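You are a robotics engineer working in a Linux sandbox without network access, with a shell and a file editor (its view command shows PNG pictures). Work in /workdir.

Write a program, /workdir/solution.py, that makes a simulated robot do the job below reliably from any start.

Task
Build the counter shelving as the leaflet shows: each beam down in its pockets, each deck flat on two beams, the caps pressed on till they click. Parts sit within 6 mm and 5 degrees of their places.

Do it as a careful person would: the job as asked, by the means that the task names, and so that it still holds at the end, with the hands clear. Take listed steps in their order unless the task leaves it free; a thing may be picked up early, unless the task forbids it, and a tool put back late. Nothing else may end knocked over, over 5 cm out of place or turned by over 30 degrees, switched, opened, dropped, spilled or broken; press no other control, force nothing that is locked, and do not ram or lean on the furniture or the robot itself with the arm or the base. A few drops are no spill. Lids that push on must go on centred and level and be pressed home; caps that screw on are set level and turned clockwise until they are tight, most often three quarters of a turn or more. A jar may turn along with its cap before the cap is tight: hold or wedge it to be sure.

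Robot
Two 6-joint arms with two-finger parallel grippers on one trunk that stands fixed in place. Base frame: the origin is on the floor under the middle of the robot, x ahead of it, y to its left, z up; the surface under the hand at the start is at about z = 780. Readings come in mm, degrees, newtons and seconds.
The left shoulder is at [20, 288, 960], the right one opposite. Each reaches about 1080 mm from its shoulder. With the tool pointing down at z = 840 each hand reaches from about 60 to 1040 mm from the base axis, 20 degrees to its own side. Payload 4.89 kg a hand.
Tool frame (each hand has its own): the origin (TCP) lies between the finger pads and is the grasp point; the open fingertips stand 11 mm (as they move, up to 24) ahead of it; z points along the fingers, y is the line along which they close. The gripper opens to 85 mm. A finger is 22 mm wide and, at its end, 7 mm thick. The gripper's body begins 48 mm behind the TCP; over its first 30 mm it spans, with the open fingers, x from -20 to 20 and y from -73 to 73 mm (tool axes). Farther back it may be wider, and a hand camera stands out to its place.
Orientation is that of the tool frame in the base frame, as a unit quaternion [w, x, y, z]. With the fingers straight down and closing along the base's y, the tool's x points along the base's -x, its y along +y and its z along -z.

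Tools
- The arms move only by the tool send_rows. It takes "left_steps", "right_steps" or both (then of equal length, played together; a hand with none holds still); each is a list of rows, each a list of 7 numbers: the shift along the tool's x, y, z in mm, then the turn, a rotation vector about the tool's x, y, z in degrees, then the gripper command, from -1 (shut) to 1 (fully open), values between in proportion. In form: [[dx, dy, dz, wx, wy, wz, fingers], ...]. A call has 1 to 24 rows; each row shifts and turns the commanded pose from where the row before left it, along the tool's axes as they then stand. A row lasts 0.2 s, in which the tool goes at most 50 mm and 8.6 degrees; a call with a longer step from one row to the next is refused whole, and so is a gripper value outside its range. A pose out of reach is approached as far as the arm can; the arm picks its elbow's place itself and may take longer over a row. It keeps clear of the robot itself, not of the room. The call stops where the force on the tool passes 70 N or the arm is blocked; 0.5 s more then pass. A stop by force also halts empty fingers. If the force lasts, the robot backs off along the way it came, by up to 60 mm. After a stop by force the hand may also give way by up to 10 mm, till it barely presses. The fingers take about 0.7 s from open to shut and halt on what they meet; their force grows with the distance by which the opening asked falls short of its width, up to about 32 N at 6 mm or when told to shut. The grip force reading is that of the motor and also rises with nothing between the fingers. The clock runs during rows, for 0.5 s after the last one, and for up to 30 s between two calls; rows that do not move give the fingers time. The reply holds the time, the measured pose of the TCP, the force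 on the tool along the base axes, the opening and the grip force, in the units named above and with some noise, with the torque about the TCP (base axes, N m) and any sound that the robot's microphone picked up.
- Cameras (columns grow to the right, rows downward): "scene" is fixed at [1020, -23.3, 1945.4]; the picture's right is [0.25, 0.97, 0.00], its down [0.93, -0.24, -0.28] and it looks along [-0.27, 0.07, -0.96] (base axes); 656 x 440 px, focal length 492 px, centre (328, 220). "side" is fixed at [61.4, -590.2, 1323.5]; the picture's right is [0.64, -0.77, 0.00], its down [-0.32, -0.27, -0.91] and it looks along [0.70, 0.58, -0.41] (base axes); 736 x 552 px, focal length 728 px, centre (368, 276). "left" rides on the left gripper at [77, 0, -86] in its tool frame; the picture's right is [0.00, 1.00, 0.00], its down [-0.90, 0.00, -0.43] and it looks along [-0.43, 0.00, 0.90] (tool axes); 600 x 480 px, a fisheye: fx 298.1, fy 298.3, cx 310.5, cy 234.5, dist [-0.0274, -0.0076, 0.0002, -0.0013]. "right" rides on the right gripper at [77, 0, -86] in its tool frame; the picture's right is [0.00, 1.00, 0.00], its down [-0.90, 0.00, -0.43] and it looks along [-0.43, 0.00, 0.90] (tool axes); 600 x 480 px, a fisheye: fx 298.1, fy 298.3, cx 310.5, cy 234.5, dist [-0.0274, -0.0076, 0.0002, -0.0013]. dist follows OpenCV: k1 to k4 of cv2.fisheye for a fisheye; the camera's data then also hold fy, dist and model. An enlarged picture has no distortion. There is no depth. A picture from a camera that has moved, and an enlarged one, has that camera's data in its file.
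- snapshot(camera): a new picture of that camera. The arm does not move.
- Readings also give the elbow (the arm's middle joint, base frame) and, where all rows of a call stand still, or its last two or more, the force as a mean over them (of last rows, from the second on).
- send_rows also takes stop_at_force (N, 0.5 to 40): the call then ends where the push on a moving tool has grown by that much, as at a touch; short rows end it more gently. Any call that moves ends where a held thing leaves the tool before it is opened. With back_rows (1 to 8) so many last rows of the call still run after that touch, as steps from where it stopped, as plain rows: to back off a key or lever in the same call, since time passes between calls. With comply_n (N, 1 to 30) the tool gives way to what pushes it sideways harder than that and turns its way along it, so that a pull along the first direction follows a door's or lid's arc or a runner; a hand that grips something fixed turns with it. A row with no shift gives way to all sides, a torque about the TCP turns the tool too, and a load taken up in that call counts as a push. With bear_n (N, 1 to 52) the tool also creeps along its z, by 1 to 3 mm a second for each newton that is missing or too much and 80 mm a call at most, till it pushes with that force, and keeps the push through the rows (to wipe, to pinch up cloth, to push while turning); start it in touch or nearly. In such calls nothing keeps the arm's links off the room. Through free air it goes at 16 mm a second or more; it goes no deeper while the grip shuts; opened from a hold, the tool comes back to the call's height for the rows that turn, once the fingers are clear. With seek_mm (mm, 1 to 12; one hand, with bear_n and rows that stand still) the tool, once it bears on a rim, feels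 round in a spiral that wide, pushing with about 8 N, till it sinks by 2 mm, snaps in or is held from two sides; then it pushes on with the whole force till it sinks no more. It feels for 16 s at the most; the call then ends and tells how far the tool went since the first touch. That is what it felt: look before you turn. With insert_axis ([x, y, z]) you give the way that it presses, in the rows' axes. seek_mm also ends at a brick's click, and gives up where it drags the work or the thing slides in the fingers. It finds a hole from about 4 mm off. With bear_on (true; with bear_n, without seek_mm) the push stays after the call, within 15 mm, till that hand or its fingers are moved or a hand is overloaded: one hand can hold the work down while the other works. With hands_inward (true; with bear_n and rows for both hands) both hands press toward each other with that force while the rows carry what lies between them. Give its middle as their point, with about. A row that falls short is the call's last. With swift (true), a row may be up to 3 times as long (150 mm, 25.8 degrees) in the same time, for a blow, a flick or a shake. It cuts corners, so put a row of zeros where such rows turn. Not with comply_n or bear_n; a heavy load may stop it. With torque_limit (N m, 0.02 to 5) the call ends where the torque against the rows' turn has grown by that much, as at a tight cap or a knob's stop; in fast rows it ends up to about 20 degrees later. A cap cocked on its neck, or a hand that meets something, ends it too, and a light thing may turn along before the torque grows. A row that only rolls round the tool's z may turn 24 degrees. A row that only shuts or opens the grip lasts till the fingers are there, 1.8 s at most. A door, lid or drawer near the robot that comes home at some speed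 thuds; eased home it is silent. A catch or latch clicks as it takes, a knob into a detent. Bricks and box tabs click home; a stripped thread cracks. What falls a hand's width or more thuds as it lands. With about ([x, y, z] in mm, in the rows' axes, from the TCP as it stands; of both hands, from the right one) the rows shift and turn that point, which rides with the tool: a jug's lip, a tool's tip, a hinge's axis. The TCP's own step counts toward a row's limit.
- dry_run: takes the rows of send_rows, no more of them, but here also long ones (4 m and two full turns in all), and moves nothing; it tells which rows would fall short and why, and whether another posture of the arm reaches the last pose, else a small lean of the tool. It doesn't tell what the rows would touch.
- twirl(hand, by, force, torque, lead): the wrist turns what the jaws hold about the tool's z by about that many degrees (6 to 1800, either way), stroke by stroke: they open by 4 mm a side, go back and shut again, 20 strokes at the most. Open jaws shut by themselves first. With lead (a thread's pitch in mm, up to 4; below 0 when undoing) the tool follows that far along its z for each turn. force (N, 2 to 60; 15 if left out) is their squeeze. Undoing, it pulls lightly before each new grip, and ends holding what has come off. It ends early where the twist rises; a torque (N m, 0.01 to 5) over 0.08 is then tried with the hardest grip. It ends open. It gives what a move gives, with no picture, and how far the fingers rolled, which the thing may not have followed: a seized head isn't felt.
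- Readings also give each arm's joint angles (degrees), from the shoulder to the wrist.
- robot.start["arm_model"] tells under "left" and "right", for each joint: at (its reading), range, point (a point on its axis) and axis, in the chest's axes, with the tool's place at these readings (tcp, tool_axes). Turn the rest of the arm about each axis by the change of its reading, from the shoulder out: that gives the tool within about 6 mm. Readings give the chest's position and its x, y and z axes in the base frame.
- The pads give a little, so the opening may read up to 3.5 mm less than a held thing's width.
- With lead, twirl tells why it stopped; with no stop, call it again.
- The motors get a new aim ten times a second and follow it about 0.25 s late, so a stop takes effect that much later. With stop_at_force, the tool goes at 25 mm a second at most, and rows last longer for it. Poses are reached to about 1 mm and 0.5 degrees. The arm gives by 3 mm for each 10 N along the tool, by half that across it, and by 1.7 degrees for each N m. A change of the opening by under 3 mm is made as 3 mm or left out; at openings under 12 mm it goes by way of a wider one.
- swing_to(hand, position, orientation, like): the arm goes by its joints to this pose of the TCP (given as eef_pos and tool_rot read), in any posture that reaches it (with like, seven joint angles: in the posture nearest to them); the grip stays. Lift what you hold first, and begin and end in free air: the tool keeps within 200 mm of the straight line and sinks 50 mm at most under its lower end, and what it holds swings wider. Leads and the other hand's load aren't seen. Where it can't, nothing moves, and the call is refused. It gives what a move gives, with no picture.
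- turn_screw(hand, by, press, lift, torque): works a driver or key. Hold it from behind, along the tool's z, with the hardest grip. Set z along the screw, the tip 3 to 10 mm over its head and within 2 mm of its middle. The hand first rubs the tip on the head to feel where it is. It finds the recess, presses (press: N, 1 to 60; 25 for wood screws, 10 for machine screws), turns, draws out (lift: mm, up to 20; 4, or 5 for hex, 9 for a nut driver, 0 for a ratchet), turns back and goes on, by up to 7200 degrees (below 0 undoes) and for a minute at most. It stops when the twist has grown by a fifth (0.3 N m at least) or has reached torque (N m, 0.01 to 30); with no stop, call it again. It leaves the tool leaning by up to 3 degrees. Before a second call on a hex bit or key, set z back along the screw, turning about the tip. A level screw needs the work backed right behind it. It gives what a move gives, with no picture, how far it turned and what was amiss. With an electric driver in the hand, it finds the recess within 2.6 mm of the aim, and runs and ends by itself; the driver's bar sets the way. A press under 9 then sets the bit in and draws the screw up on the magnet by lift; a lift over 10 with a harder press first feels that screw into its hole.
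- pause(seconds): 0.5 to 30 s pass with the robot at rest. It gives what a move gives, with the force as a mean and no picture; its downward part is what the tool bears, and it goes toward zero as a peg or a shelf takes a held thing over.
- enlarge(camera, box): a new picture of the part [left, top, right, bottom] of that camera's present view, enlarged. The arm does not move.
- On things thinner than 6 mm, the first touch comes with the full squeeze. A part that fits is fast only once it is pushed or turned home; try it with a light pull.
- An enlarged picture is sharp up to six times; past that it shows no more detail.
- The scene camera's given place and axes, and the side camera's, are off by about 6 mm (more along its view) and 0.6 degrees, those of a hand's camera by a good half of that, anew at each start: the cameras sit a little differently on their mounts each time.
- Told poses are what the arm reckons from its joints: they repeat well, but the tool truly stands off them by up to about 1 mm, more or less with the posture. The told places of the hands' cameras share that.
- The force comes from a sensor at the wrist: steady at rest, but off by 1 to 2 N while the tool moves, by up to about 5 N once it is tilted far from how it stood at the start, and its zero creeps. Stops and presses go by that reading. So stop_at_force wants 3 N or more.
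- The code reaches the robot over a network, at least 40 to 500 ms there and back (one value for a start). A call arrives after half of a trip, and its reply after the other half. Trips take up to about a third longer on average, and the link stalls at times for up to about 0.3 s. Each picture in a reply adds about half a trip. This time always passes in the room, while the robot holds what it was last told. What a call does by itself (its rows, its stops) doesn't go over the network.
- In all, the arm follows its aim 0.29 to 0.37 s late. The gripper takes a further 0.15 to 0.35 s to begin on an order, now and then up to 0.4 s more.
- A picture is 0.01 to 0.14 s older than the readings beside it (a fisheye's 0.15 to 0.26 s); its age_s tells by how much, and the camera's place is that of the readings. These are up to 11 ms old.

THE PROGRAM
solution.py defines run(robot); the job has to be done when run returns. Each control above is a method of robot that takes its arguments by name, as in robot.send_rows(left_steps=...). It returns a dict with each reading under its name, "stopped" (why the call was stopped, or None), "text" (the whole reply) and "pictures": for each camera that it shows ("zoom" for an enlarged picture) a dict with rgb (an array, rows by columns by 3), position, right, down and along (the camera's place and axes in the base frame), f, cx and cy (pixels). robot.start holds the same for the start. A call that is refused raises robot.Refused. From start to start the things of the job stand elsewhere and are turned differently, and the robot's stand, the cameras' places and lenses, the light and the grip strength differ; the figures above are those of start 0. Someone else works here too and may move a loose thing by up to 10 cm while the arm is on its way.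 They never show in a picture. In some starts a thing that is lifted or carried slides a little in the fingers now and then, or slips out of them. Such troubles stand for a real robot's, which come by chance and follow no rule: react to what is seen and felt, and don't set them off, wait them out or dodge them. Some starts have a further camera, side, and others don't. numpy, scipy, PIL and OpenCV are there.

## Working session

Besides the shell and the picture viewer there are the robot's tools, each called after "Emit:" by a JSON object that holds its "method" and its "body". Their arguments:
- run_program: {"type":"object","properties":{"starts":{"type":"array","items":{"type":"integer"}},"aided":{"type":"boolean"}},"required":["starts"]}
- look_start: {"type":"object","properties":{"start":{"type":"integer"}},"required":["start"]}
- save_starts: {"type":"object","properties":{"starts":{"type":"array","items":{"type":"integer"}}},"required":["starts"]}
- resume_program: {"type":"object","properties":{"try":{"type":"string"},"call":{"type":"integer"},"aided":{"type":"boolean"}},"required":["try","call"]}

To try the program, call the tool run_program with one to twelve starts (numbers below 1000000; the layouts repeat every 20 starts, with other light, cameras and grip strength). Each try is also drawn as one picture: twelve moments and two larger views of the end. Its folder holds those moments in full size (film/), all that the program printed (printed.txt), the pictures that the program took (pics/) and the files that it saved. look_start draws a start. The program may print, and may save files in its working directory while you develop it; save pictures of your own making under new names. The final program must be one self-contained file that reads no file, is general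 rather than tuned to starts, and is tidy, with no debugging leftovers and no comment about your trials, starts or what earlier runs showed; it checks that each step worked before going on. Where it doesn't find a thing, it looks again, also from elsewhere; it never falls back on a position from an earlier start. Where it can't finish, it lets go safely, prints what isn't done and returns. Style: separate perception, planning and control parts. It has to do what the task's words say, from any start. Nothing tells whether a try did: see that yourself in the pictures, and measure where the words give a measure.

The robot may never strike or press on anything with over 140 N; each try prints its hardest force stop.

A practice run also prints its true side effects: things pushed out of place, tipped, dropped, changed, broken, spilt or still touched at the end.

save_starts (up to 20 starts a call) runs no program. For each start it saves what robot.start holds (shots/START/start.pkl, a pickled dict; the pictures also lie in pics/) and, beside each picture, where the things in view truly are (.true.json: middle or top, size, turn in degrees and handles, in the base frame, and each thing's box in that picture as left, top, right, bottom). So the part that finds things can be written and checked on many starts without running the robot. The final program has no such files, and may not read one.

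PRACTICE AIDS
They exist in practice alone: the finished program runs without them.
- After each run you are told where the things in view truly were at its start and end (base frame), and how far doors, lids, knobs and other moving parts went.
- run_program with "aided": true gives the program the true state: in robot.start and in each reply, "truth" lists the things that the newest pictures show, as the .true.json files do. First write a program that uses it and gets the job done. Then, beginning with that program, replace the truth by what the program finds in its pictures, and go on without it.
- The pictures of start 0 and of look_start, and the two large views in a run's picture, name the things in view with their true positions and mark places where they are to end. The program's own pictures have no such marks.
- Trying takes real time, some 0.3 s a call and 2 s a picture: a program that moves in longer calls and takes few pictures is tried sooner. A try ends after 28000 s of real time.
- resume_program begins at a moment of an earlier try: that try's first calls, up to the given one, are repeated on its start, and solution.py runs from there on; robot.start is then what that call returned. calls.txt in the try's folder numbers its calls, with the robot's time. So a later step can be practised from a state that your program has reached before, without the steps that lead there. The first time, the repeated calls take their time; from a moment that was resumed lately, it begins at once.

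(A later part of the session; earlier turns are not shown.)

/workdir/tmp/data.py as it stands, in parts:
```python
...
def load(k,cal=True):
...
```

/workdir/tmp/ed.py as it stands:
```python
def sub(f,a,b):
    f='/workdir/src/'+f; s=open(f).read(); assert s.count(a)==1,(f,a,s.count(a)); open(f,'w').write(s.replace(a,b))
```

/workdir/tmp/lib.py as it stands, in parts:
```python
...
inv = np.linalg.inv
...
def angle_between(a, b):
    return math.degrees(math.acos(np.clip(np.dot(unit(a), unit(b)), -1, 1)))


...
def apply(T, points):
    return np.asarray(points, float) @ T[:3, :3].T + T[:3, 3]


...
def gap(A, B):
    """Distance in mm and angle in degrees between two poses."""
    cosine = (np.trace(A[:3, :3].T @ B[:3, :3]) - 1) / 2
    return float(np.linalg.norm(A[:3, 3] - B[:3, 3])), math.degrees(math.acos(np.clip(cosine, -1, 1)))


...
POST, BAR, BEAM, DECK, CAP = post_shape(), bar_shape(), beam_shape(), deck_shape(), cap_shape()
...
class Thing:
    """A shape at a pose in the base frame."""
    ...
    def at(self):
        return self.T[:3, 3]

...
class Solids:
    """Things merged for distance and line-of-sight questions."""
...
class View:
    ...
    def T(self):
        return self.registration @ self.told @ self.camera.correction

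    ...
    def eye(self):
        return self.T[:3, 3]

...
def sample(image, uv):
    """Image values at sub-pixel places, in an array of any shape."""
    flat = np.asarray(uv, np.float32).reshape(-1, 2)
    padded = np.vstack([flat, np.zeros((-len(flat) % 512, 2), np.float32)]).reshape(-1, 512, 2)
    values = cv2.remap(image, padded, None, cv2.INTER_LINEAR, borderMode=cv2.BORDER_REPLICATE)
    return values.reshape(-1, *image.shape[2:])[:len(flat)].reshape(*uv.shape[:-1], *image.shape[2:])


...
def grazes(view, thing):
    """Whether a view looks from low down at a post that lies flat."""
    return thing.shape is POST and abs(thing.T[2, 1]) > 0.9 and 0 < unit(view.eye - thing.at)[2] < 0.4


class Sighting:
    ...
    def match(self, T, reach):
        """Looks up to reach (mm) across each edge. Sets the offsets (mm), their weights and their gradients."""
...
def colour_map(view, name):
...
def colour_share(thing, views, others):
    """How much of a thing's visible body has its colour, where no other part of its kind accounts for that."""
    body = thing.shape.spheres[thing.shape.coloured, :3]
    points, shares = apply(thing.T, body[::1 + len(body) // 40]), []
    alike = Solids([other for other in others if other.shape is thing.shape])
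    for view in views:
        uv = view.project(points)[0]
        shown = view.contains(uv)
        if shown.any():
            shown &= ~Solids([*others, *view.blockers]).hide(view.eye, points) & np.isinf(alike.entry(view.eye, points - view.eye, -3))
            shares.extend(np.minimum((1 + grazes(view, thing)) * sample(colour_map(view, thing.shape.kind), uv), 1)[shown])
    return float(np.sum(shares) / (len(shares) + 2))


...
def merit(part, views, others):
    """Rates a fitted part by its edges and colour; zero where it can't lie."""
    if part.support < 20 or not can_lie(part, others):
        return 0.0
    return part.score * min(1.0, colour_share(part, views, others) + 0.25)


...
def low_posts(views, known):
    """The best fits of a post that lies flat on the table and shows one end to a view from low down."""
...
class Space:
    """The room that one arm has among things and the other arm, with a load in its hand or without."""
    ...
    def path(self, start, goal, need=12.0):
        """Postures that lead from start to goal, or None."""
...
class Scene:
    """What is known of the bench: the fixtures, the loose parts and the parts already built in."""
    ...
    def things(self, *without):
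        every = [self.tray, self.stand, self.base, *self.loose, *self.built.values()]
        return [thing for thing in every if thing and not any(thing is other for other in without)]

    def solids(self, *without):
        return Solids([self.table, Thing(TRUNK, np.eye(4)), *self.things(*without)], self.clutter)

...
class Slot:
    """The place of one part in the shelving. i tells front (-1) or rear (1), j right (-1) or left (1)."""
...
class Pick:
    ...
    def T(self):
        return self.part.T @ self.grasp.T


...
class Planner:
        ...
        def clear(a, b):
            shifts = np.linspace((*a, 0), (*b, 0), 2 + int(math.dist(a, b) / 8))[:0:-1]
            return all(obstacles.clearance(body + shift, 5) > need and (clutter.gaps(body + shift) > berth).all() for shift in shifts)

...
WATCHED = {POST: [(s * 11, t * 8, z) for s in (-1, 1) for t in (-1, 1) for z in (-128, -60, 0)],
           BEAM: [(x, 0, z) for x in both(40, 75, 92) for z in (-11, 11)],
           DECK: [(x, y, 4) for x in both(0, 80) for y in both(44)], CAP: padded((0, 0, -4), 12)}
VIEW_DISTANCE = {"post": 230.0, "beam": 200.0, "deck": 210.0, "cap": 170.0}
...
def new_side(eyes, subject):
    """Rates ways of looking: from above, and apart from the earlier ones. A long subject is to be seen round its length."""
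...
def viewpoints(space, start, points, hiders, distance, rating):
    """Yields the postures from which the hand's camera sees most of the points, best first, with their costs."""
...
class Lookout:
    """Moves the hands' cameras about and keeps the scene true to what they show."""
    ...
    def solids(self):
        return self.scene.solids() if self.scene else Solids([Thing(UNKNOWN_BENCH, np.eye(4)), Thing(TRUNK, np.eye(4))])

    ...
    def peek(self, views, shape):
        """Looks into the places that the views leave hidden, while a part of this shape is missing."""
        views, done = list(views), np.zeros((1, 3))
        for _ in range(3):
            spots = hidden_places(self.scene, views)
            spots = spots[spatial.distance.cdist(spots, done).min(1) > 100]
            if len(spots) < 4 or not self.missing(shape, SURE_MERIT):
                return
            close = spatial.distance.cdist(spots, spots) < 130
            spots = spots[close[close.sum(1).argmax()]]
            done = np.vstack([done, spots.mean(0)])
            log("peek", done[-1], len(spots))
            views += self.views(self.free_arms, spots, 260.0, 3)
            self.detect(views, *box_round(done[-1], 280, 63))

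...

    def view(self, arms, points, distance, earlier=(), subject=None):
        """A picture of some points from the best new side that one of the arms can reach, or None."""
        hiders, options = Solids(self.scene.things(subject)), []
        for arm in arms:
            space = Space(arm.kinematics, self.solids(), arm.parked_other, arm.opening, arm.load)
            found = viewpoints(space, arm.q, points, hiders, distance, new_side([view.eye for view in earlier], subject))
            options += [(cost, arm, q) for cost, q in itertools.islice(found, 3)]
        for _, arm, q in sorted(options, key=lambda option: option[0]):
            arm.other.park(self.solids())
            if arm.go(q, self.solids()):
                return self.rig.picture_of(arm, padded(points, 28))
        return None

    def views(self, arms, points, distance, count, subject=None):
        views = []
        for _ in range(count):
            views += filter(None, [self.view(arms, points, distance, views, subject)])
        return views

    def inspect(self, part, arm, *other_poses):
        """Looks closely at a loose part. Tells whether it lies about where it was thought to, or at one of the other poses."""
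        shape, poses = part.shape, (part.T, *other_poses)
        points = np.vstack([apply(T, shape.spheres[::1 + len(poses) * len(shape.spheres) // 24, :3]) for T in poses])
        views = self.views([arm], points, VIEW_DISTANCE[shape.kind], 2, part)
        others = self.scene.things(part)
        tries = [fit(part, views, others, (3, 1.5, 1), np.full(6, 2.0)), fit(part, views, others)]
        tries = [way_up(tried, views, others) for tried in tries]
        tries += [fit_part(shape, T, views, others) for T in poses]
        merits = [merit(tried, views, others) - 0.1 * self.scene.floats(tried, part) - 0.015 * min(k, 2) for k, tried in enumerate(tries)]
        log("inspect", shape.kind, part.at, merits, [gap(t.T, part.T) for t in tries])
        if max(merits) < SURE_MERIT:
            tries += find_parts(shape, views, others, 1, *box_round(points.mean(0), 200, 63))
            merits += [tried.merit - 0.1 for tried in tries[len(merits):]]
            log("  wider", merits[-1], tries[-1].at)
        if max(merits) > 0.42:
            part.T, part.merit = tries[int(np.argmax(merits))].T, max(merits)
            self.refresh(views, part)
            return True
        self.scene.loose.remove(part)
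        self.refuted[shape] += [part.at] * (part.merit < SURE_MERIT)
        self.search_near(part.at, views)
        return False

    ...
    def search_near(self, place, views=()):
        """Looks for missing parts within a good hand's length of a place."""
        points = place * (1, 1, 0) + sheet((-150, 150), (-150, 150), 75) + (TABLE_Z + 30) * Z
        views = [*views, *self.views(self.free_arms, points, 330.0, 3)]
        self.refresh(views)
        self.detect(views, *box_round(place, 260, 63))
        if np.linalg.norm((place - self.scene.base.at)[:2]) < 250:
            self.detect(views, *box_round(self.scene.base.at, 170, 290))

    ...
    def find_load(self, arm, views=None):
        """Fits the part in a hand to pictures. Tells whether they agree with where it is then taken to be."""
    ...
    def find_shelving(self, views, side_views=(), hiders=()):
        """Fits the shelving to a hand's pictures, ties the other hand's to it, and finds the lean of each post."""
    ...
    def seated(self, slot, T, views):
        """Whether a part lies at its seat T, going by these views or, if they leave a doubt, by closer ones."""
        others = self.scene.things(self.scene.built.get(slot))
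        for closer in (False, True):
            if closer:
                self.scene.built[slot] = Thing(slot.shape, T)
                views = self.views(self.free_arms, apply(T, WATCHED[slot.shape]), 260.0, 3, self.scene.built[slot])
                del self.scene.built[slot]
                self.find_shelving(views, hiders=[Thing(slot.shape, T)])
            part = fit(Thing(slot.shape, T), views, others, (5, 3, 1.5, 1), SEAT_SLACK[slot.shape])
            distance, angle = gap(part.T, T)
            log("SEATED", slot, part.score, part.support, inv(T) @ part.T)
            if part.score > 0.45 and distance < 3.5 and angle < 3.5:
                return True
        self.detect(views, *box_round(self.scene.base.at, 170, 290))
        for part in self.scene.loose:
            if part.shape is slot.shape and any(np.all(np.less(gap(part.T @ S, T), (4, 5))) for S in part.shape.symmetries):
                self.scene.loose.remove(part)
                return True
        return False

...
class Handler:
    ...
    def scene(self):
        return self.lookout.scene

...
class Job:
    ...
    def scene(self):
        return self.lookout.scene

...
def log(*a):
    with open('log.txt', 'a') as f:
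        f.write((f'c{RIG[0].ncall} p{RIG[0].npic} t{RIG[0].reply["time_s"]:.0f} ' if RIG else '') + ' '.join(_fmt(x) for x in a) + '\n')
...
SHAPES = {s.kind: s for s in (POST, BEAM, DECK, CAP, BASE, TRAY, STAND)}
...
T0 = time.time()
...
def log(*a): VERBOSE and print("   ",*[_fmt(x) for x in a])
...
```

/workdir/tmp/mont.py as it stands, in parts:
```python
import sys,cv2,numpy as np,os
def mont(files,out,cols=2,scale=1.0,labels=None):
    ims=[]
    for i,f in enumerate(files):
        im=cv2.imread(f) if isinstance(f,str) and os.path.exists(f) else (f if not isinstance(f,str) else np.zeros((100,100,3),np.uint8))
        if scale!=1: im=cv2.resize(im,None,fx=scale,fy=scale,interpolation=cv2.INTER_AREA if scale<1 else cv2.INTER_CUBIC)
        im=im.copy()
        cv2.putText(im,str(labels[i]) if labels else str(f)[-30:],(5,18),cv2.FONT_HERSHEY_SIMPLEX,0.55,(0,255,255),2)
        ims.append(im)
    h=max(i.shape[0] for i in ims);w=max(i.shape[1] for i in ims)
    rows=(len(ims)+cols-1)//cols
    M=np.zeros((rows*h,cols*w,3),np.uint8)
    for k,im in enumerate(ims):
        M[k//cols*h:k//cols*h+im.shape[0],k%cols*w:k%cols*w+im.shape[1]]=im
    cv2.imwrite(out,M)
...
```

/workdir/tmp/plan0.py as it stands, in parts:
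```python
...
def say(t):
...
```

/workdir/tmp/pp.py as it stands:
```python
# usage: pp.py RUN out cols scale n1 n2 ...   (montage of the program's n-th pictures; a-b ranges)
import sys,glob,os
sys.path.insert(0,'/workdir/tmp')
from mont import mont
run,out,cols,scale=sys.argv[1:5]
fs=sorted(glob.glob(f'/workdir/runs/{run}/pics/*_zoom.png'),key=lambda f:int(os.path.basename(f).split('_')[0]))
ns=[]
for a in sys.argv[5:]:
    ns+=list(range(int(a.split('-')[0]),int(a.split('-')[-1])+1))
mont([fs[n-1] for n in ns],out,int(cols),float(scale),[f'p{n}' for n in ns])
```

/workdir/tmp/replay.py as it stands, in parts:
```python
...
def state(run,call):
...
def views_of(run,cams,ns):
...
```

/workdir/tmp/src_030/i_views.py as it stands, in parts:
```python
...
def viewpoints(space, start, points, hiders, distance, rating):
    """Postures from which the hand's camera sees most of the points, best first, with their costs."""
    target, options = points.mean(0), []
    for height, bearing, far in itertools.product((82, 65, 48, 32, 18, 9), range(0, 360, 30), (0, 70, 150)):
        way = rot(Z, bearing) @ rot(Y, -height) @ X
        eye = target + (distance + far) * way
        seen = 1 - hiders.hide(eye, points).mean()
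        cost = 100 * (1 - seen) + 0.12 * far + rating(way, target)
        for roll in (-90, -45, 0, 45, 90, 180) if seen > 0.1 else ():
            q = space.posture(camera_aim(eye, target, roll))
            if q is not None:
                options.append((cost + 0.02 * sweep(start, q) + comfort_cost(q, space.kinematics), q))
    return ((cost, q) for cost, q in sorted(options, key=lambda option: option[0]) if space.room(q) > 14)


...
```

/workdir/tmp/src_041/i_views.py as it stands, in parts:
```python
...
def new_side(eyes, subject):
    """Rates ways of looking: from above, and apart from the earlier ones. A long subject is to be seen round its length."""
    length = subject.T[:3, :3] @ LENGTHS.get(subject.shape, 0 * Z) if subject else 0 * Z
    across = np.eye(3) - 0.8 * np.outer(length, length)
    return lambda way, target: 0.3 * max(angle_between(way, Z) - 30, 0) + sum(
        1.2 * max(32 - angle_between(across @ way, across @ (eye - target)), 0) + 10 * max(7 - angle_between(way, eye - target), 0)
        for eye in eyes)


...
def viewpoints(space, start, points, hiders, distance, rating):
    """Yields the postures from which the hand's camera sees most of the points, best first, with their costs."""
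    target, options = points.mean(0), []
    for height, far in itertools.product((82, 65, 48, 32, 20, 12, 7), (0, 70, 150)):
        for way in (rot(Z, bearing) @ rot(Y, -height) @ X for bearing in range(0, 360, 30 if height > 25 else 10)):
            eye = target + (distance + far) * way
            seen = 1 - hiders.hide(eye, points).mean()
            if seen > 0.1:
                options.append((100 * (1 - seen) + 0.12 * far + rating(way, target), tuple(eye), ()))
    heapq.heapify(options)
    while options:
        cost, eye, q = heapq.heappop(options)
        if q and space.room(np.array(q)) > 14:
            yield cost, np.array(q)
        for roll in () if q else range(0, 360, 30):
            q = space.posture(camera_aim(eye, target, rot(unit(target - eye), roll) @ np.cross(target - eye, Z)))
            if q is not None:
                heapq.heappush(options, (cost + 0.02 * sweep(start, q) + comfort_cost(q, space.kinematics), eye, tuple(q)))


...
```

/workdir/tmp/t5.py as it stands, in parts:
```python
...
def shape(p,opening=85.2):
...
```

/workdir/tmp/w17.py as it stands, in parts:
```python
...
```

```bash
cd /workdir/tmp; export OMP_NUM_THREADS=1; (time python3 w17.py 19) 2>&1 | tail -12 & (grep -v -e '  post' -e shelving -e align -e 'load ' -e descend -e '  drag' ../runs/041_start127/log.txt | cut -c1-170 | sed -n '/c247 /,/c420 /p' | head -50); wait
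```

```text
c247 p87 t595 found post []
c247 p87 t595 found post []
c247 p87 t595 peek [1020.2 94.3 796.0] 27
c257 p90 t642 found post [[[1010.2 41.1 786.1] 0.67]]
c257 p90 t642 inspect post [1010.2 41.1 786.1] [0.00 -0.01 -0.03] [[0.00 0.00] [0.00 0.00] [54.0 0.00]]
c257 p90 t642   wider -0.03 [985.1 -6.72 786.2]
c263 p93 t677 found post [[[1008.8 42.6 786.9] 0.41]]
c263 p93 t677 CHECKPOINT built 3 real 1037 cpu 173 MB 662
c263 p93 t677 inspect post [1008.8 42.6 786.9] [0.00 -0.01 -0.03] [[0.00 0.00] [0.00 0.00] [54.0 0.00]]
c263 p93 t677   wider -0.03 [984.2 -5.49 786.9]
c269 p96 t700 found post [[[1010.0 44.8 786.9] 0.39]]
c269 p96 t700 CHECKPOINT built 3 real 1074 cpu 189 MB 662
c269 p96 t700 one has gone
c303 p112 t765 found post []
c303 p112 t765 found post []
c303 p112 t765 peek [1020.2 94.3 796.0] 27
c313 p115 t811 found post [[[1010.4 40.2 786.4] 0.67]]
c313 p115 t811 inspect post [1010.4 40.2 786.4] [0.00 -0.01 -0.03] [[0.00 0.00] [0.00 0.00] [54.0 0.00]]
c313 p115 t811   wider -0.03 [985.5 -7.73 786.6]
c319 p118 t846 found post [[[1122.3 100.1 801.1] 0.74]]
c319 p118 t846 CHECKPOINT built 3 real 1255 cpu 232 MB 662
c325 p120 t866 inspect post [1122.3 100.1 801.1] [0.13 0.12 0.10] [[0.86 2.03] [11.8 7.01] [34.6 129.7]]
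c325 p120 t866   wider 0.62 [1010.6 44.5 787.1]
c325 p120 t866 CHECKPOINT built 3 real 1282 cpu 240 MB 662
c325 p120 t866 MOVE Drag post [1010.6 44.5 787.1 26.2 112.1 112.6] right 0.00 [981.0 -156.6 787.1 11.9 120.8 121.3] True [969.3 -71.4 814.3]
c334 p121 t918 touch True [-0.29 0.13 -2.49] [0.40 0.50 1.70]
c355 p123 t956 inspect post [981.0 -156.6 787.1] [0.13 0.11 0.10 -0.03] [[0.63 1.37] [1.56 2.64] [9.43 4.77] [229.1 173.8]]
c355 p123 t956   wider 0.52 [1068.2 -204.2 825.0]
c355 p123 t956 CHECKPOINT built 3 real 1475 cpu 318 MB 662
c355 p123 t956 MOVE Pick post [1068.2 -204.2 825.0 82.6 -44.1 -42.3] right 6.71 [-0.00 15.5 -2.66 98.9 98.9 -44.0]
c360 p124 t971 glance 0.03 4.42 [0.23 -0.32 0.03] 0.06
c360 p124 t971 TROUBLE a post has moved
c360 p124 t971 CHECKPOINT built 3 real 1490 cpu 318 MB 662
c360 p124 t971 stirred [1068.2 -204.2]
c366 p127 t983 gone post [1068.2 -204.2 825.0] 0.13
c366 p127 t983 found post [[[1006.4 -162.0 786.0] 0.75]]
c370 p129 t991 inspect post [1006.4 -162.0 786.0] [0.85 0.83 0.82] [[0.74 0.47] [0.79 0.68] [0.79 0.69]]
c370 p129 t991 MOVE Pick post [1005.8 -162.1 786.4 26.1 113.4 113.2] right 52.8 [0.00 21.6 -22.2 46.7 46.7 -80.9]
c373 p130 t999 glance 0.70 125.1 [0.55 0.15 -0.49] 0.20
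c375 p130 t1004 approach None [-0.01 -0.08 0.04 0.01 -0.03 -0.21] [-0.70 -1.90 1.00]
c376 p130 t1005 shut 20.0 20 [-0.70 -1.60 0.90] 43.9
c377 p130 t1009 lifted 20.0 [-1.20 -1.70 -1.10]
c378 p131 t1009 STAGE [830.0 28.2 787.0 0.00 127.3 127.3]
c382 p132 t1019 put down stopped in row 12 (right hand): the force on the tool changed by as much as was asked; the commanded pose now lies on the row's line, as far alon
c384 p132 t1023 CHECKPOINT built 3 real 1560 cpu 327 MB 662
c390 p134 t1040 inspect post [830.4 28.6 785.9] [0.78 0.61 0.75] [[2.27 0.50] [3.87 13.7] [2.34 179.3]]
c390 p134 t1040 MOVE Pick post [829.8 28.6 788.1 -0.27 126.9 127.2] left 14.2 [0.00 18.3 66.8 106.7 106.7 -34.7]
c393 p135 t1047 glance 0.84 155.4 [-0.30 -0.10 -1.09] 0.59
c395 p135 t1052 approach None [-0.19 0.40 0.14 -0.30 0.16 0.15] [3.30 0.40 -2.10]
c396 p135 t1053 shut 20.0 20 [3.90 0.20 -2.00] 44.0
fine right pressed True tip in part [ -19.    7. -122.] z [ 0.15  0.8  -0.57] way [   0. -210.    0.] room 8.395815470588591 q [ -1.  82.  21. 117.  36.  17.] -> [ 987 -189  787] az91 el0 roll0 106
pick 78.27473965224061 1.1625561714172363

real	1m48.480s
user	1m48.253s
sys	0m0.114s
```

```bash
cd /workdir/tmp; cat > e.py <<'E'
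from ed import sub
sub('m_watch.py','''    def view(self, arms, points, distance, earlier=(), subject=None):
        """A picture of some points from the best new side that one of the arms can reach, or None."""
        hiders, options = Solids(self.scene.things(subject)), []
        for arm in arms:
            space = Space(arm.kinematics, self.solids(), arm.parked_other, arm.opening, arm.load)
            found = viewpoints(space, arm.q, points, hiders, distance, new_side([view.eye for view in earlier], subject))
            options += [(cost, arm, q) for cost, q in itertools.islice(found, 3)]
''','''    def view(self, points, distance, earlier, subject, favourite):
        """A picture of some points from the best new side that an arm can reach, or None."""
        hiders, options = Solids(self.scene.things(subject)), []
        for arm in dict.fromkeys(filter(None, [favourite, *self.free_arms])):
            toll = 0 if favourite in (None, arm) else 45
            if not toll or not options or options[0][0] > toll:
                space = Space(arm.kinematics, self.solids(), arm.parked_other, arm.opening, arm.load)
                found = viewpoints(space, arm.q, points, hiders, distance, new_side([view.eye for view in earlier], subject))
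                options += [(cost + toll, arm, q) for cost, q in itertools.islice(found, 3)]
''')
sub('m_watch.py','''    def views(self, arms, points, distance, count, subject=None):
        views = []
        for _ in range(count):
            views += filter(None, [self.view(arms, points, distance, views, subject)])
''','''    def views(self, points, distance, count, subject=None, favourite=None):
        views = []
        for _ in range(count):
            views += filter(None, [self.view(points, distance, views, subject, favourite)])
''')
sub('m_watch.py','self.views(self.free_arms, spots, 260.0, 3)','self.views(spots, 260.0, 3)')
sub('m_watch.py','self.views([arm], points, VIEW_DISTANCE[shape.kind], 2, part)','self.views(points, VIEW_DISTANCE[shape.kind], 2, part, arm)')
sub('m_watch.py','self.views(self.free_arms, points, 330.0, 3)','self.views(points, 330.0, 3)')
sub('m_watch.py','self.views(self.free_arms, apply(T, WATCHED','self.views(apply(T, WATCHED')
sub('m_watch.py','''        if max(merits) > 0.42:
            part.T, part.merit = tries[int(np.argmax(merits))].T, max(merits)
''','''        best = max(range(len(tries)), key=lambda k: (merits[k] > 0.42) * merits[k] * math.sqrt(tries[k].support))
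        if merits[best] > 0.42:
            part.T, part.merit = tries[best].T, merits[best]
''')
sub('f_find.py','''            shares.extend(np.minimum((1 + grazes(view, thing)) * sample(colour_map(view, thing.shape.kind), uv), 1)[shown])
''','''            colour = sample(colour_map(view, thing.shape.kind), uv)[shown]
            shares.extend(np.clip(2 * colour, 0.5, 1) if grazes(view, thing) else colour)
''')
E
python3 e.py; grep -n "self.views\|lookout.views\|\.view(" ../src/*.py
cat > t20.py <<'E'
from replay import *
import lib
T7,T19=(1010,44),(976,22)
for run,call,ns,true in (('031_start107',47,[17,18,19],T7),('031_start119',45,[17,18,19],T19),('041_start127',46,[17,18,19],T7),('041_start127',263,[88,89,90],T7),('041_start127',263,[91,92,93],T7),('041_start127',269,[94,95,96],T7),('041_start127',319,[116,117,118],T7),('041_start127',325,[119,120],T7),
   ('041_start139',45,[17,18,19],T19),('041_start139',189,[73,74,75],T19),('041_start139',205,[79,80],T19),('041_start139',205,[73,80],T19),('041_start139',248,[97,98,99],T19),('041_start139',248,[100,101],T19),('041_start139',296,[118,119,120],T19),('041_start139',345,[139,140,141],T19),
   ('041_start120',55,[17,18,19],None),('041_start120',55,[20,21,22],None),('030_start109',48,[17,18,19],None))[int(sys.argv[1])::2]:
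    sc,cams=state(run,call); vs=views_of(run,cams,ns)
    sc.loose=[t for t in sc.loose if not (t.shape is POST and (true and np.linalg.norm(t.at[:2]-true)<150))]; oth=sc.things()
    lp=low_posts(vs,oth); out=[]
    for f in lp:
        if all(gap(f.T,g.T)[0]>5 for g in out): out.append(f)
    print(run,ns,true,[int(v.eye[2]) for v in vs],'\n    '.join(['']+[f'{say(f)} s{f.score:.2f} n{f.support:.0f} m{merit(f,vs,oth):.2f}' for f in out[:4]]),flush=True)
E
export OMP_NUM_THREADS=1; python3 t20.py 0 > o0.txt & python3 t20.py 1 > o1.txt; wait; cat o0.txt o1.txt
```

```text
../src/m_watch.py:92:            views += self.views(spots, 260.0, 3)
../src/m_watch.py:153:            views += filter(None, [self.view(points, distance, views, subject, favourite)])
../src/m_watch.py:160:        views = self.views(points, VIEW_DISTANCE[shape.kind], 2, part, arm)
../src/m_watch.py:198:        views = [*views, *self.views(points, 330.0, 3)]
../src/m_watch.py:280:                views = self.views(apply(T, WATCHED[slot.shape]), 260.0, 3, self.scene.built[slot])
031_start107 [17, 18, 19] (1010, 44) [846, 833, 847] 
    [1010   41  787] az63 el-0 roll1 s0.68 n523 m0.68
    [1014   37  787] az61 el-1 roll1 s0.54 n428 m0.54
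    [1000   43  787] az55 el-0 roll1 s0.47 n342 m0.47
041_start127 [17, 18, 19] (1010, 44) [843, 835, 844] 
    [1010   40  786] az62 el-0 roll0 s0.67 n520 m0.67
    [1016   40  786] az60 el-1 roll1 s0.49 n403 m0.49
    [1032   72  787] az-114 el0 roll1 s0.47 n317 m0.47
    [1003   35  787] az59 el-0 roll0 s0.45 n360 m0.45
041_start127 [91, 92, 93] (1010, 44) [848, 984, 1111] 
    [1009   43  787] az63 el-0 roll0 s0.65 n54 m0.53
    [999  50 787] az72 el-0 roll0 s0.57 n20 m0.46
    [1073  -22  787] az-162 el0 roll0 s0.50 n179 m0.29
    [1068   -9  787] az26 el-0 roll0 s0.50 n175 m0.27
041_start127 [116, 117, 118] (1010, 44) [849, 984, 1110] 
    [1008   44  787] az65 el-0 roll0 s0.57 n40 m0.44
    [998  49 787] az72 el-0 roll0 s0.52 n24 m0.40
    [1035   30  787] az49 el0 roll0 s0.51 n129 m0.39
    [988  53 787] az-102 el-0 roll0 s0.52 n24 m0.39
041_start139 [17, 18, 19] (976, 22) [846, 864, 932] 
    [974  24 787] az97 el-0 roll0 s0.59 n40 m0.55
    [986  29 786] az91 el-0 roll0 s0.39 n46 m0.36
    [1003   27  786] az83 el-0 roll0 s0.33 n67 m0.30
    [969  31 785] az95 el0 roll0 s0.44 n39 m0.36
041_start139 [79, 80] (976, 22) [832, 833] 
    [942  17 787] az-100 el-0 roll0 s0.73 n38 m0.73
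    [954  12 787] az86 el-0 roll0 s0.62 n54 m0.57
    [830 164 787] az174 el0 roll0 s0.46 n14 m0.00
    [833 118 787] az-161 el0 roll0 s0.55 n32 m0.50
041_start139 [97, 98, 99] (976, 22) [847, 864, 932] 
    [974  24 787] az97 el-0 roll0 s0.59 n37 m0.56
    [969  28 786] az94 el0 roll0 s0.42 n37 m0.36
    [986  27 786] az91 el-0 roll0 s0.41 n46 m0.37
    [1054   87  788] az144 el-1 roll0 s0.40 n193 m0.31
041_start139 [118, 119, 120] (976, 22) [846, 864, 932] 
    [975  22 787] az96 el-0 roll0 s0.59 n39 m0.53
    [969  29 786] az95 el0 roll0 s0.42 n39 m0.35
    [1053   88  787] az144 el-0 roll0 s0.40 n194 m0.32
    [986  22 787] az92 el-0 roll0 s0.36 n35 m0.31
041_start120 [17, 18, 19] None [1165, 910, 904] 
    [ 960 -105  787] az-91 el0 roll0 s0.35 n13 m0.00
    [963 -96 787] az93 el-0 roll0 s0.36 n13 m0.00
    [ 968 -105  787] az-85 el0 roll0 s0.46 n14 m0.00
    [ 982 -105  787] az-80 el-0 roll0 s0.25 n12 m0.00
030_start109 [17, 18, 19] None [1093, 1094, 1094] 
031_start119 [17, 18, 19] (976, 22) [847, 847, 882] 
    [975  20 787] az96 el-0 roll0 s0.74 n97 m0.74
    [986  25 786] az91 el-0 roll0 s0.48 n72 m0.47
041_start127 [88, 89, 90] (1010, 44) [843, 836, 844] 
    [1010   41  786] az62 el-0 roll0 s0.67 n523 m0.67
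    [976 -23 786] az63 el-1 roll0 s0.57 n361 m0.57
    [1016   39  786] az59 el-1 roll1 s0.50 n406 m0.50
    [1005   39  786] az59 el-0 roll1 s0.48 n389 m0.48
041_start127 [94, 95, 96] (1010, 44) [984, 849, 878] 
    [1010   45  787] az63 el-0 roll0 s0.64 n51 m0.50
    [997  51 787] az69 el0 roll0 s0.63 n27 m0.48
    [1036   30  787] az49 el-0 roll0 s0.54 n139 m0.42
    [1075  -28  787] az-166 el0 roll0 s0.48 n168 m0.28
041_start127 [119, 120] (1010, 44) [848, 883] 
    [1011   45  787] az63 el0 roll0 s0.73 n203 m0.73
041_start139 [73, 74, 75] (976, 22) [845, 864, 933] 
    [975  23 787] az96 el-0 roll0 s0.57 n38 m0.51
    [987  27 786] az91 el-0 roll0 s0.39 n46 m0.34
    [969  32 786] az95 el0 roll0 s0.46 n39 m0.39
    [1052   89  787] az143 el-0 roll0 s0.39 n189 m0.30
041_start139 [73, 80] (976, 22) [845, 833] 
    [976  19 788] az96 el-0 roll0 s0.65 n72 m0.59
    [955  17 788] az86 el0 roll0 s0.42 n39 m0.35
    [949  61 787] az-91 el-0 roll0 s0.40 n26 m0.39
    [950 131 785] az-51 el-0 roll0 s0.39 n119 m0.37
041_start139 [100, 101] (976, 22) [832, 832] 
    [938  18 787] az-102 el-0 roll0 s0.72 n37 m0.72
    [962  13 787] az89 el-0 roll1 s0.68 n60 m0.68
    [954  12 787] az86 el-0 roll0 s0.61 n50 m0.56
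041_start139 [139, 140, 141] (976, 22) [845, 864, 932] 
    [973  26 786] az97 el-0 roll0 s0.58 n39 m0.53
    [1053   88  787] az144 el-1 roll0 s0.41 n199 m0.32
    [968  32 785] az95 el0 roll0 s0.42 n39 m0.34
    [987  27 786] az91 el-0 roll0 s0.38 n45 m0.33
041_start120 [20, 21, 22] None [987, 886, 880] 
```

```bash
cd /workdir/tmp; cat > e.py <<'E'
from ed import sub
sub('m_watch.py','''        best = max(range(len(tries)), key=lambda k: (merits[k] > 0.42) * merits[k] * math.sqrt(tries[k].support))
        if merits[best] > 0.42:
            part.T, part.merit = tries[best].T, merits[best]
''','''        if max(merits) > 0.42:
            part.T, part.merit = tries[int(np.argmax(merits))].T, max(merits)
''')
sub('i_views.py','''    return lambda way, target: 0.3 * max(angle_between(way, Z) - 30, 0) + sum(
        1.2 * max(32 - angle_between(across @ way, across @ (eye - target)), 0) + 10 * max(7 - angle_between(way, eye - target), 0)
        for eye in eyes)
''','''
    def rating(way, target):
        if any(angle_between(way, eye - target) < 6 for eye in eyes):
            return math.inf
        likeness = sum(max(32 - angle_between(across @ way, across @ (eye - target)), 0) for eye in eyes)
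        return 0.3 * max(angle_between(way, Z) - 30, 0) + 1.2 * likeness
    return rating
''')
sub('i_views.py','''            if seen > 0.1:
                options.append((100 * (1 - seen) + 0.12 * far + rating(way, target), tuple(eye), ()))
''','''            cost = 100 * (1 - seen) + 0.12 * far + rating(way, target)
            if seen > 0.1 and cost < math.inf:
                options.append((cost, tuple(eye), ()))
''')
E
python3 e.py; cd ..; for r in 041_start132 041_start136; do grep -B22 -A12 "doesn't go in" runs/$r/log.txt | grep -v '  post' | cut -c1-170; echo ======; done
```

```text
c824 p306 t1673 load 2 False 0.50 26.8 [-0.16 0.21 -0.30 0.00 0.01 0.01]
c824 p306 t1673   then 15.8
c828 p309 t1675 shelving 0.77 659.3 [-0.37 0.10 0.06 -0.03 0.05 -0.03]
c828 p309 t1675 shelving 0.66 597.4 [1.16 0.62 0.72 0.10 -0.07 0.04]
c828 p309 t1675 load 3 False 0.53 43.6 [0.43 -0.12 0.05 0.00 0.03 -0.00]
c828 p309 t1675 align [0.61 0.67 0.75] 0.27 True
c830 p309 t1679 descend 6 True [0.16 0.03 15.6] [0.20 0.60 2.10] [-0.06 0.06 -0.05]
c832 p311 t1679 shelving 0.78 594.4 [0.37 0.06 0.10 -0.01 -0.01 0.03]
c832 p311 t1679 shelving 0.67 598.6 [0.83 0.53 0.57 0.09 -0.07 -0.02]
c832 p311 t1679 load 2 False 0.52 27.8 [-0.13 -0.02 -0.05 0.00 0.00 -0.00]
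c832 p311 t1679   then 15.4
c839 p311 t1698 TROUBLE the front right cap doesn't go in
c839 p311 t1698 INSERT front right cap 10.3
c843 p311 t1713 watched True [-52.3 290.1 88.0]
c845 p313 t1713 shelving 0.61 466.7 [-0.56 -0.04 -0.13 -0.03 -0.06 0.10]
c845 p313 t1713 shelving 0.69 359.3 [1.42 0.21 0.51 0.11 -0.01 -0.18]
c845 p313 t1713 load 2 False 0.73 28.3 [-0.69 -0.08 -0.20 16.2 -0.06 0.17]
c845 p313 t1713 align [-1.08 -0.47 -0.18] 15.9 True
c848 p315 t1717 shelving 0.70 519.4 [0.53 -0.13 0.41 -0.02 -0.12 -0.12]
c848 p315 t1717 shelving 0.70 362.9 [1.10 0.33 0.16 0.13 0.03 -0.07]
======
c750 p278 t1433 load 2 False 0.49 26.0 [0.01 0.24 -0.13 0.00 -0.00 -0.01]
c750 p278 t1433   then 17.7
c754 p281 t1435 shelving 0.73 594.0 [-0.17 -0.20 0.06 0.00 0.03 -0.05]
c754 p281 t1435 shelving 0.70 618.2 [-0.08 -0.58 0.07 -0.05 -0.05 0.05]
c754 p281 t1435 load 3 False 0.49 40.3 [0.10 -0.31 0.18 0.00 -0.00 -0.00]
c754 p281 t1435 align [0.12 0.86 0.61] 0.04 True
c756 p281 t1439 descend 6 True [-0.22 0.24 17.7] [0.10 1.20 1.30] [-0.19 0.03 0.03]
c758 p283 t1439 shelving 0.72 505.9 [0.16 0.16 0.02 -0.01 -0.02 0.07]
c758 p283 t1439 shelving 0.70 615.5 [-0.09 -0.80 -0.07 -0.03 -0.03 0.01]
c758 p283 t1439 load 2 False 0.49 26.2 [0.23 0.16 -0.10 0.00 -0.00 -0.01]
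c758 p283 t1439   then 17.6
c761 p283 t1447 TROUBLE the front right cap doesn't go in
c761 p283 t1447 INSERT front right cap 0.00
c764 p283 t1458 watched True [0.76 282.7 128.6]
c766 p285 t1458 shelving 0.72 532.1 [0.09 0.33 -0.23 -0.01 0.01 -0.04]
c766 p285 t1458 shelving 0.65 150.0 [-1.02 -0.88 0.29 0.03 0.11 -0.18]
c766 p285 t1458 load 2 False 0.41 17.3 [0.11 0.17 0.00 0.00 -0.00 -0.01]
c766 p285 t1458 align [0.78 0.99 0.21] 0.41 False
c771 p288 t1463 shelving 0.72 574.5 [0.07 -0.34 0.04 0.01 -0.00 -0.05]
c771 p288 t1463 shelving 0.66 151.7 [-1.14 -0.69 0.25 0.02 0.11 -0.16]
======
```

```bash
cd /workdir; grep -v '  post' runs/041_start132/log.txt | sed -n '/^c79[0-9]/,/^c87[0-9]/p' | grep -v shelving | cut -c1-150 | head -60; echo; grep -v '  post' runs/041_start136/log.txt | sed -n '/^c72[0-9]/,/^c79[0-9]/p' | grep -v shelving | cut -c1-150 | head -50; python3 tmp/pp.py 041_start132 tmp/m.png 4 0.6 302-313
```

```text
c791 p284 t1636 load 2 True 0.59 31.3 [0.13 0.30 -0.13 -0.13 -0.06 -0.06]
c791 p284 t1636 align [-0.08 -0.38 0.43] 0.57 True
c796 p287 t1641 load 3 True 0.60 40.3 [0.29 -1.77 -0.62 -29.6 0.00 -0.01]
c796 p287 t1641 align [-2.31 -0.55 0.62] 29.4 True
c800 p290 t1646 load 3 True 0.71 55.7 [-0.11 1.61 1.40 27.1 0.20 0.08]
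c800 p290 t1646 align [1.49 -1.13 -2.38] 27.0 True
c804 p293 t1651 load 3 True 0.60 31.0 [0.26 -0.27 0.49 -28.9 -0.07 -0.14]
c804 p293 t1651 align [-0.59 0.45 -0.50] 28.9 True
c806 p293 t1658 descend 6 True [-0.20 -0.77 16.4] [0.30 0.30 1.30] [-0.05 0.01 -0.02]
c808 p295 t1658 load 2 False 0.50 26.3 [0.14 0.08 -0.02 0.00 -0.01 -0.01]
c808 p295 t1658   then 16.6
c812 p298 t1660 load 3 False 0.74 52.9 [-0.26 0.02 -0.37 28.8 0.18 0.16]
c812 p298 t1660 align [-0.16 -0.08 1.54] 29.2 False
c816 p301 t1665 load 3 True 0.60 33.8 [0.02 0.26 0.69 -18.9 0.02 -0.15]
c816 p301 t1665 align [-0.36 0.19 -0.86] 19.1 True
c820 p304 t1669 load 3 False 0.54 42.8 [-0.41 -0.15 -0.06 0.00 0.02 0.02]
c820 p304 t1669 align [0.65 0.29 -0.17] 0.33 True
c822 p304 t1673 descend 6 True [-0.05 0.26 16.1] [0.20 0.30 2.10] [-0.05 0.05 -0.02]
c824 p306 t1673 load 2 False 0.50 26.8 [-0.16 0.21 -0.30 0.00 0.01 0.01]
c824 p306 t1673   then 15.8
c828 p309 t1675 load 3 False 0.53 43.6 [0.43 -0.12 0.05 0.00 0.03 -0.00]
c828 p309 t1675 align [0.61 0.67 0.75] 0.27 True
c830 p309 t1679 descend 6 True [0.16 0.03 15.6] [0.20 0.60 2.10] [-0.06 0.06 -0.05]
c832 p311 t1679 load 2 False 0.52 27.8 [-0.13 -0.02 -0.05 0.00 0.00 -0.00]
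c832 p311 t1679   then 15.4
c839 p311 t1698 TROUBLE the front right cap doesn't go in
c839 p311 t1698 INSERT front right cap 10.3
c843 p311 t1713 watched True [-52.3 290.1 88.0]
c845 p313 t1713 load 2 False 0.73 28.3 [-0.69 -0.08 -0.20 16.2 -0.06 0.17]
c845 p313 t1713 align [-1.08 -0.47 -0.18] 15.9 True
c848 p315 t1717 load 2 False 0.69 30.9 [-0.05 0.07 -0.47 0.00 -0.00 -0.00]
c848 p315 t1717 align [0.32 0.10 1.59] 0.18 True
c853 p318 t1722 load 3 False 0.69 50.4 [0.06 -0.71 -0.02 -0.00 -0.02 -0.02]
c853 p318 t1722 align [0.53 0.19 0.12] 0.35 True
c855 p318 t1727    reply [heard: snap] [heard]
c855 p318 t1727 descend 6 True [-1.36 -0.12 0.92] [-1.60 0.90 -0.80] [0.00 0.10 0.03]
c859 p320 t1730 SEATED front right cap 0.69 51.9 [0.04 -0.49 0.68 0.01 0.06 0.07]
c859 p320 t1730 CHECKPOINT built 17 real 2626 cpu 328 MB 653

c720 p262 t1396 glance 0.79 30.9 [0.56 -0.95 0.62] 0.26
c722 p262 t1401 approach None [-0.39 1.13 0.37 0.02 0.11 0.06] [-0.10 0.70 0.70]
c723 p262 t1402 shut 25.7 26 [0.50 0.80 1.00] 34.5
c724 p262 t1406 lifted 25.7 [1.20 0.40 -0.20]
c725 p263 t1406 load 1 False 0.61 19.0 [0.18 -0.16 0.10 0.00 0.02 -0.00]
c725 p263 t1406 INSERT front right cap 0.00
c727 p263 t1413 watched True [-48.7 278.3 128.6]
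c729 p265 t1413 load 2 False 0.55 26.3 [0.25 -0.01 0.10 0.00 -0.00 -0.01]
c729 p265 t1413 align [-0.57 0.55 -0.64] 0.23 False
c734 p268 t1418 load 3 True 0.65 36.3 [0.11 2.75 1.99 -28.2 0.11 -0.05]
c734 p268 t1418 align [2.69 -0.85 -3.27] 28.3 True
c738 p271 t1424 load 3 False 0.49 40.4 [-0.10 0.09 -0.05 0.00 -0.01 0.00]
c738 p271 t1424 align [0.42 0.86 0.01] 0.02 True
c740 p271 t1428 descend 6 True [0.36 0.14 17.6] [0.40 0.40 2.00] [-0.09 0.09 0.01]
c742 p273 t1428 load 2 False 0.49 25.9 [0.02 0.33 -0.12 0.00 -0.01 -0.01]
c742 p273 t1428   then 17.7
c746 p276 t1429 load 3 False 0.53 43.7 [-0.16 -0.10 0.07 0.00 -0.01 -0.00]
c746 p276 t1429 align [0.57 -1.34 1.61] 0.32 True
c748 p276 t1433 descend 6 True [0.51 0.34 17.7] [0.10 0.50 1.50] [-0.10 0.04 0.03]
c750 p278 t1433 load 2 False 0.49 26.0 [0.01 0.24 -0.13 0.00 -0.00 -0.01]
c750 p278 t1433   then 17.7
c754 p281 t1435 load 3 False 0.49 40.3 [0.10 -0.31 0.18 0.00 -0.00 -0.00]
c754 p281 t1435 align [0.12 0.86 0.61] 0.04 True
c756 p281 t1439 descend 6 True [-0.22 0.24 17.7] [0.10 1.20 1.30] [-0.19 0.03 0.03]
c758 p283 t1439 load 2 False 0.49 26.2 [0.23 0.16 -0.10 0.00 -0.00 -0.01]
c758 p283 t1439   then 17.6
c761 p283 t1447 TROUBLE the front right cap doesn't go in
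c761 p283 t1447 INSERT front right cap 0.00
c764 p283 t1458 watched True [0.76 282.7 128.6]
c766 p285 t1458 load 2 False 0.41 17.3 [0.11 0.17 0.00 0.00 -0.00 -0.01]
c766 p285 t1458 align [0.78 0.99 0.21] 0.41 False
c771 p288 t1463 load 3 False 0.70 54.4 [-0.26 -1.31 -2.01 28.1 0.08 0.00]
c771 p288 t1463 align [-1.60 -0.17 1.72] 28.2 True
c775 p291 t1468 load 3 False 0.67 49.5 [-0.23 0.21 0.32 0.00 0.03 0.02]
c775 p291 t1468 align [-0.73 -0.22 0.21] 0.38 True
c777 p291 t1473 descend 6 True [0.17 -0.15 1.69] [-0.30 0.40 1.30] [-0.06 -0.04 -0.01]
c778 p291 t1474   press 2.50 -0.20 [0.20 0.50 6.00] []
c779 p291 t1476   press 5.00 -0.30 [0.10 0.40 9.20] []
c780 p291 t1477   press 7.50 -0.50 [0.80 0.50 14.3] []
c781 p291 t1478   press 10.0 -0.60 [0.70 0.40 18.2] []
c782 p291 t1480   press 12.5 -0.70 [0.50 -0.10 21.6] []
c783 p291 t1481    reply [heard: snap] [heard]
c783 p291 t1481   press 15.0 -1.70 [0.40 0.40 26.3] [snap]
c788 p293 t1487 SEATED front right cap 0.78 58.3 [-0.14 0.09 -0.32 0.01 0.08 0.01]
c788 p293 t1487 CHECKPOINT built 17 real 2143 cpu 185 MB 650
```

View /workdir/tmp/m.png

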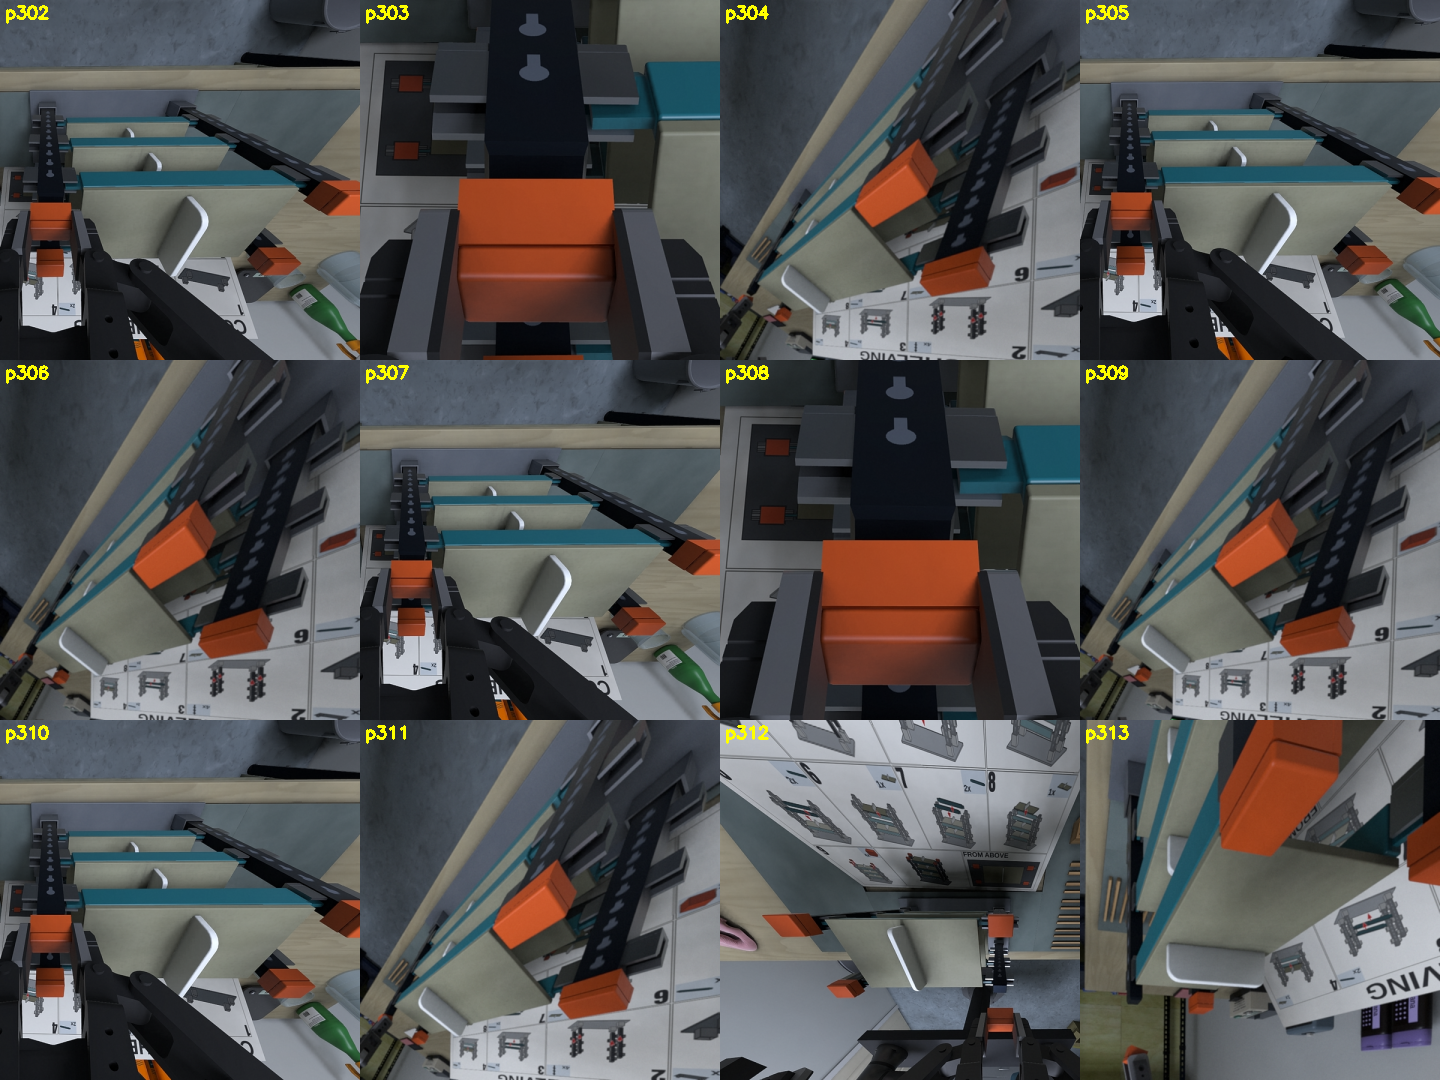

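```bash
cd /workdir/tmp; cat > c4.py <<'E'
from replay import *
import re, lib
def held_cases(kind,runs):
    for d in sorted(glob.glob('/workdir/runs/0[234]*_start*')):
        run=os.path.basename(d)
        if not any(run.startswith(r) for r in runs): continue
        cur=None; first=None
        for l in open(d+'/log.txt'):
            m=re.match(r'c(\d+) p(\d+) t\d+ MOVE Pick (\w+) \[.*\] (left|right)',l)
            if m: cur=m[3],m[4]; first=None
            m=re.match(r'c(\d+) p(\d+) t\d+ load (\d+) (\w+) ([\d.]+)',l)
            if m and cur and cur[0]==kind and int(m[3]):
                p=int(m[2]); first=first or p
                yield run,int(m[1]),list(range(p-int(m[3])+1,p+1)),cur[1],first
class SA:
    def held(s): return Thing(s.load.shape,s.T@s.load.T)
class SR: pass
_st={}
def setup(run,c,ns,side,first):
    if run not in _st: _st.clear(); _st[run]=state(run,c)
    sc0,cams=_st[run]; vs=views_of(run,cams,ns); k=0 if side=='right' else 1
    d=vs[-1].more; th=[t and Thing(SHAPES[t[0]],t[1]) for t in d['things']]
    sc=Scene(*th[:3]); sc.loose=th[3:]; sc.built={Slot(SHAPES[a],i,j,l):Thing(SHAPES[a],T) for (a,i,j,l),T in d['built']}
    v0=views_of(run,cams,[first])[0]; kind,T0=v0.more['held'][0]
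    arm=SA(); arm.side=side; arm.T=vs[-1].blockers[k].T; arm.load=Thing(SHAPES[kind],inv(v0.blockers[k].T)@T0)
    for v in vs: v.blockers.append(arm.held())
    rig=SR(); rig.cameras=cams; lo=Lookout(rig); lo.scene=sc
    if len(ns)>1:
        own=[v for v in vs if v.camera is cams[side]]
        try: lo.find_shelving(own,[v for v in vs if v not in own])
        except Trouble: pass
    return lo,arm,vs
if __name__=='__main__':
    out=[]
    def lg(*a):
        if a[0]=='load': out.append(a)
    lib.log=lg
    for case in list(held_cases(sys.argv[1],sys.argv[3:]))[int(sys.argv[2])::2]:
        lo,arm,vs=setup(*case); lo.find_load(arm,vs); a=out[-1]; g=gap(a[5],np.eye(4))
        print(case[0],case[1],case[2][-1],a[1],int(a[2]),f'{a[3]:.2f} {a[4]:.0f} {g[0]:.1f} {g[1]:.1f}',flush=True)
E
cat > c4.sh <<'E'
export OMP_NUM_THREADS=1; k=$1; o=$2; shift; shift
python3 c4.py $k 0 "$@" > o0.txt & sleep 2; python3 c4.py $k 1 "$@" > o1.txt; wait; sort -k1,1 -k2,2n o0.txt o1.txt > $o
awk '{n++; s+=$6; if($9>4||$8>2.5){b++; print}} END{print n, s/n, b}' $o
E
time bash c4.sh cap cap_old.txt 030 041
```

```text
030_start106 625 247 3 1 0.65 57 1.2 5.1
030_start106 629 250 3 1 0.67 58 0.9 5.2
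041_start132 722 263 3 1 0.65 50 2.1 5.2
041_start132 796 287 3 1 0.58 38 2.8 3.8
041_start132 804 293 3 1 0.60 33 3.5 28.6
041_start132 816 301 3 1 0.61 38 2.4 28.6
041_start135 797 308 1 0 0.78 19 7.4 2.5
041_start136 734 268 3 1 0.66 36 3.4 28.0
142 0.662394 8
real	0m35.173s
user	1m5.812s
sys	0m0.686s
```

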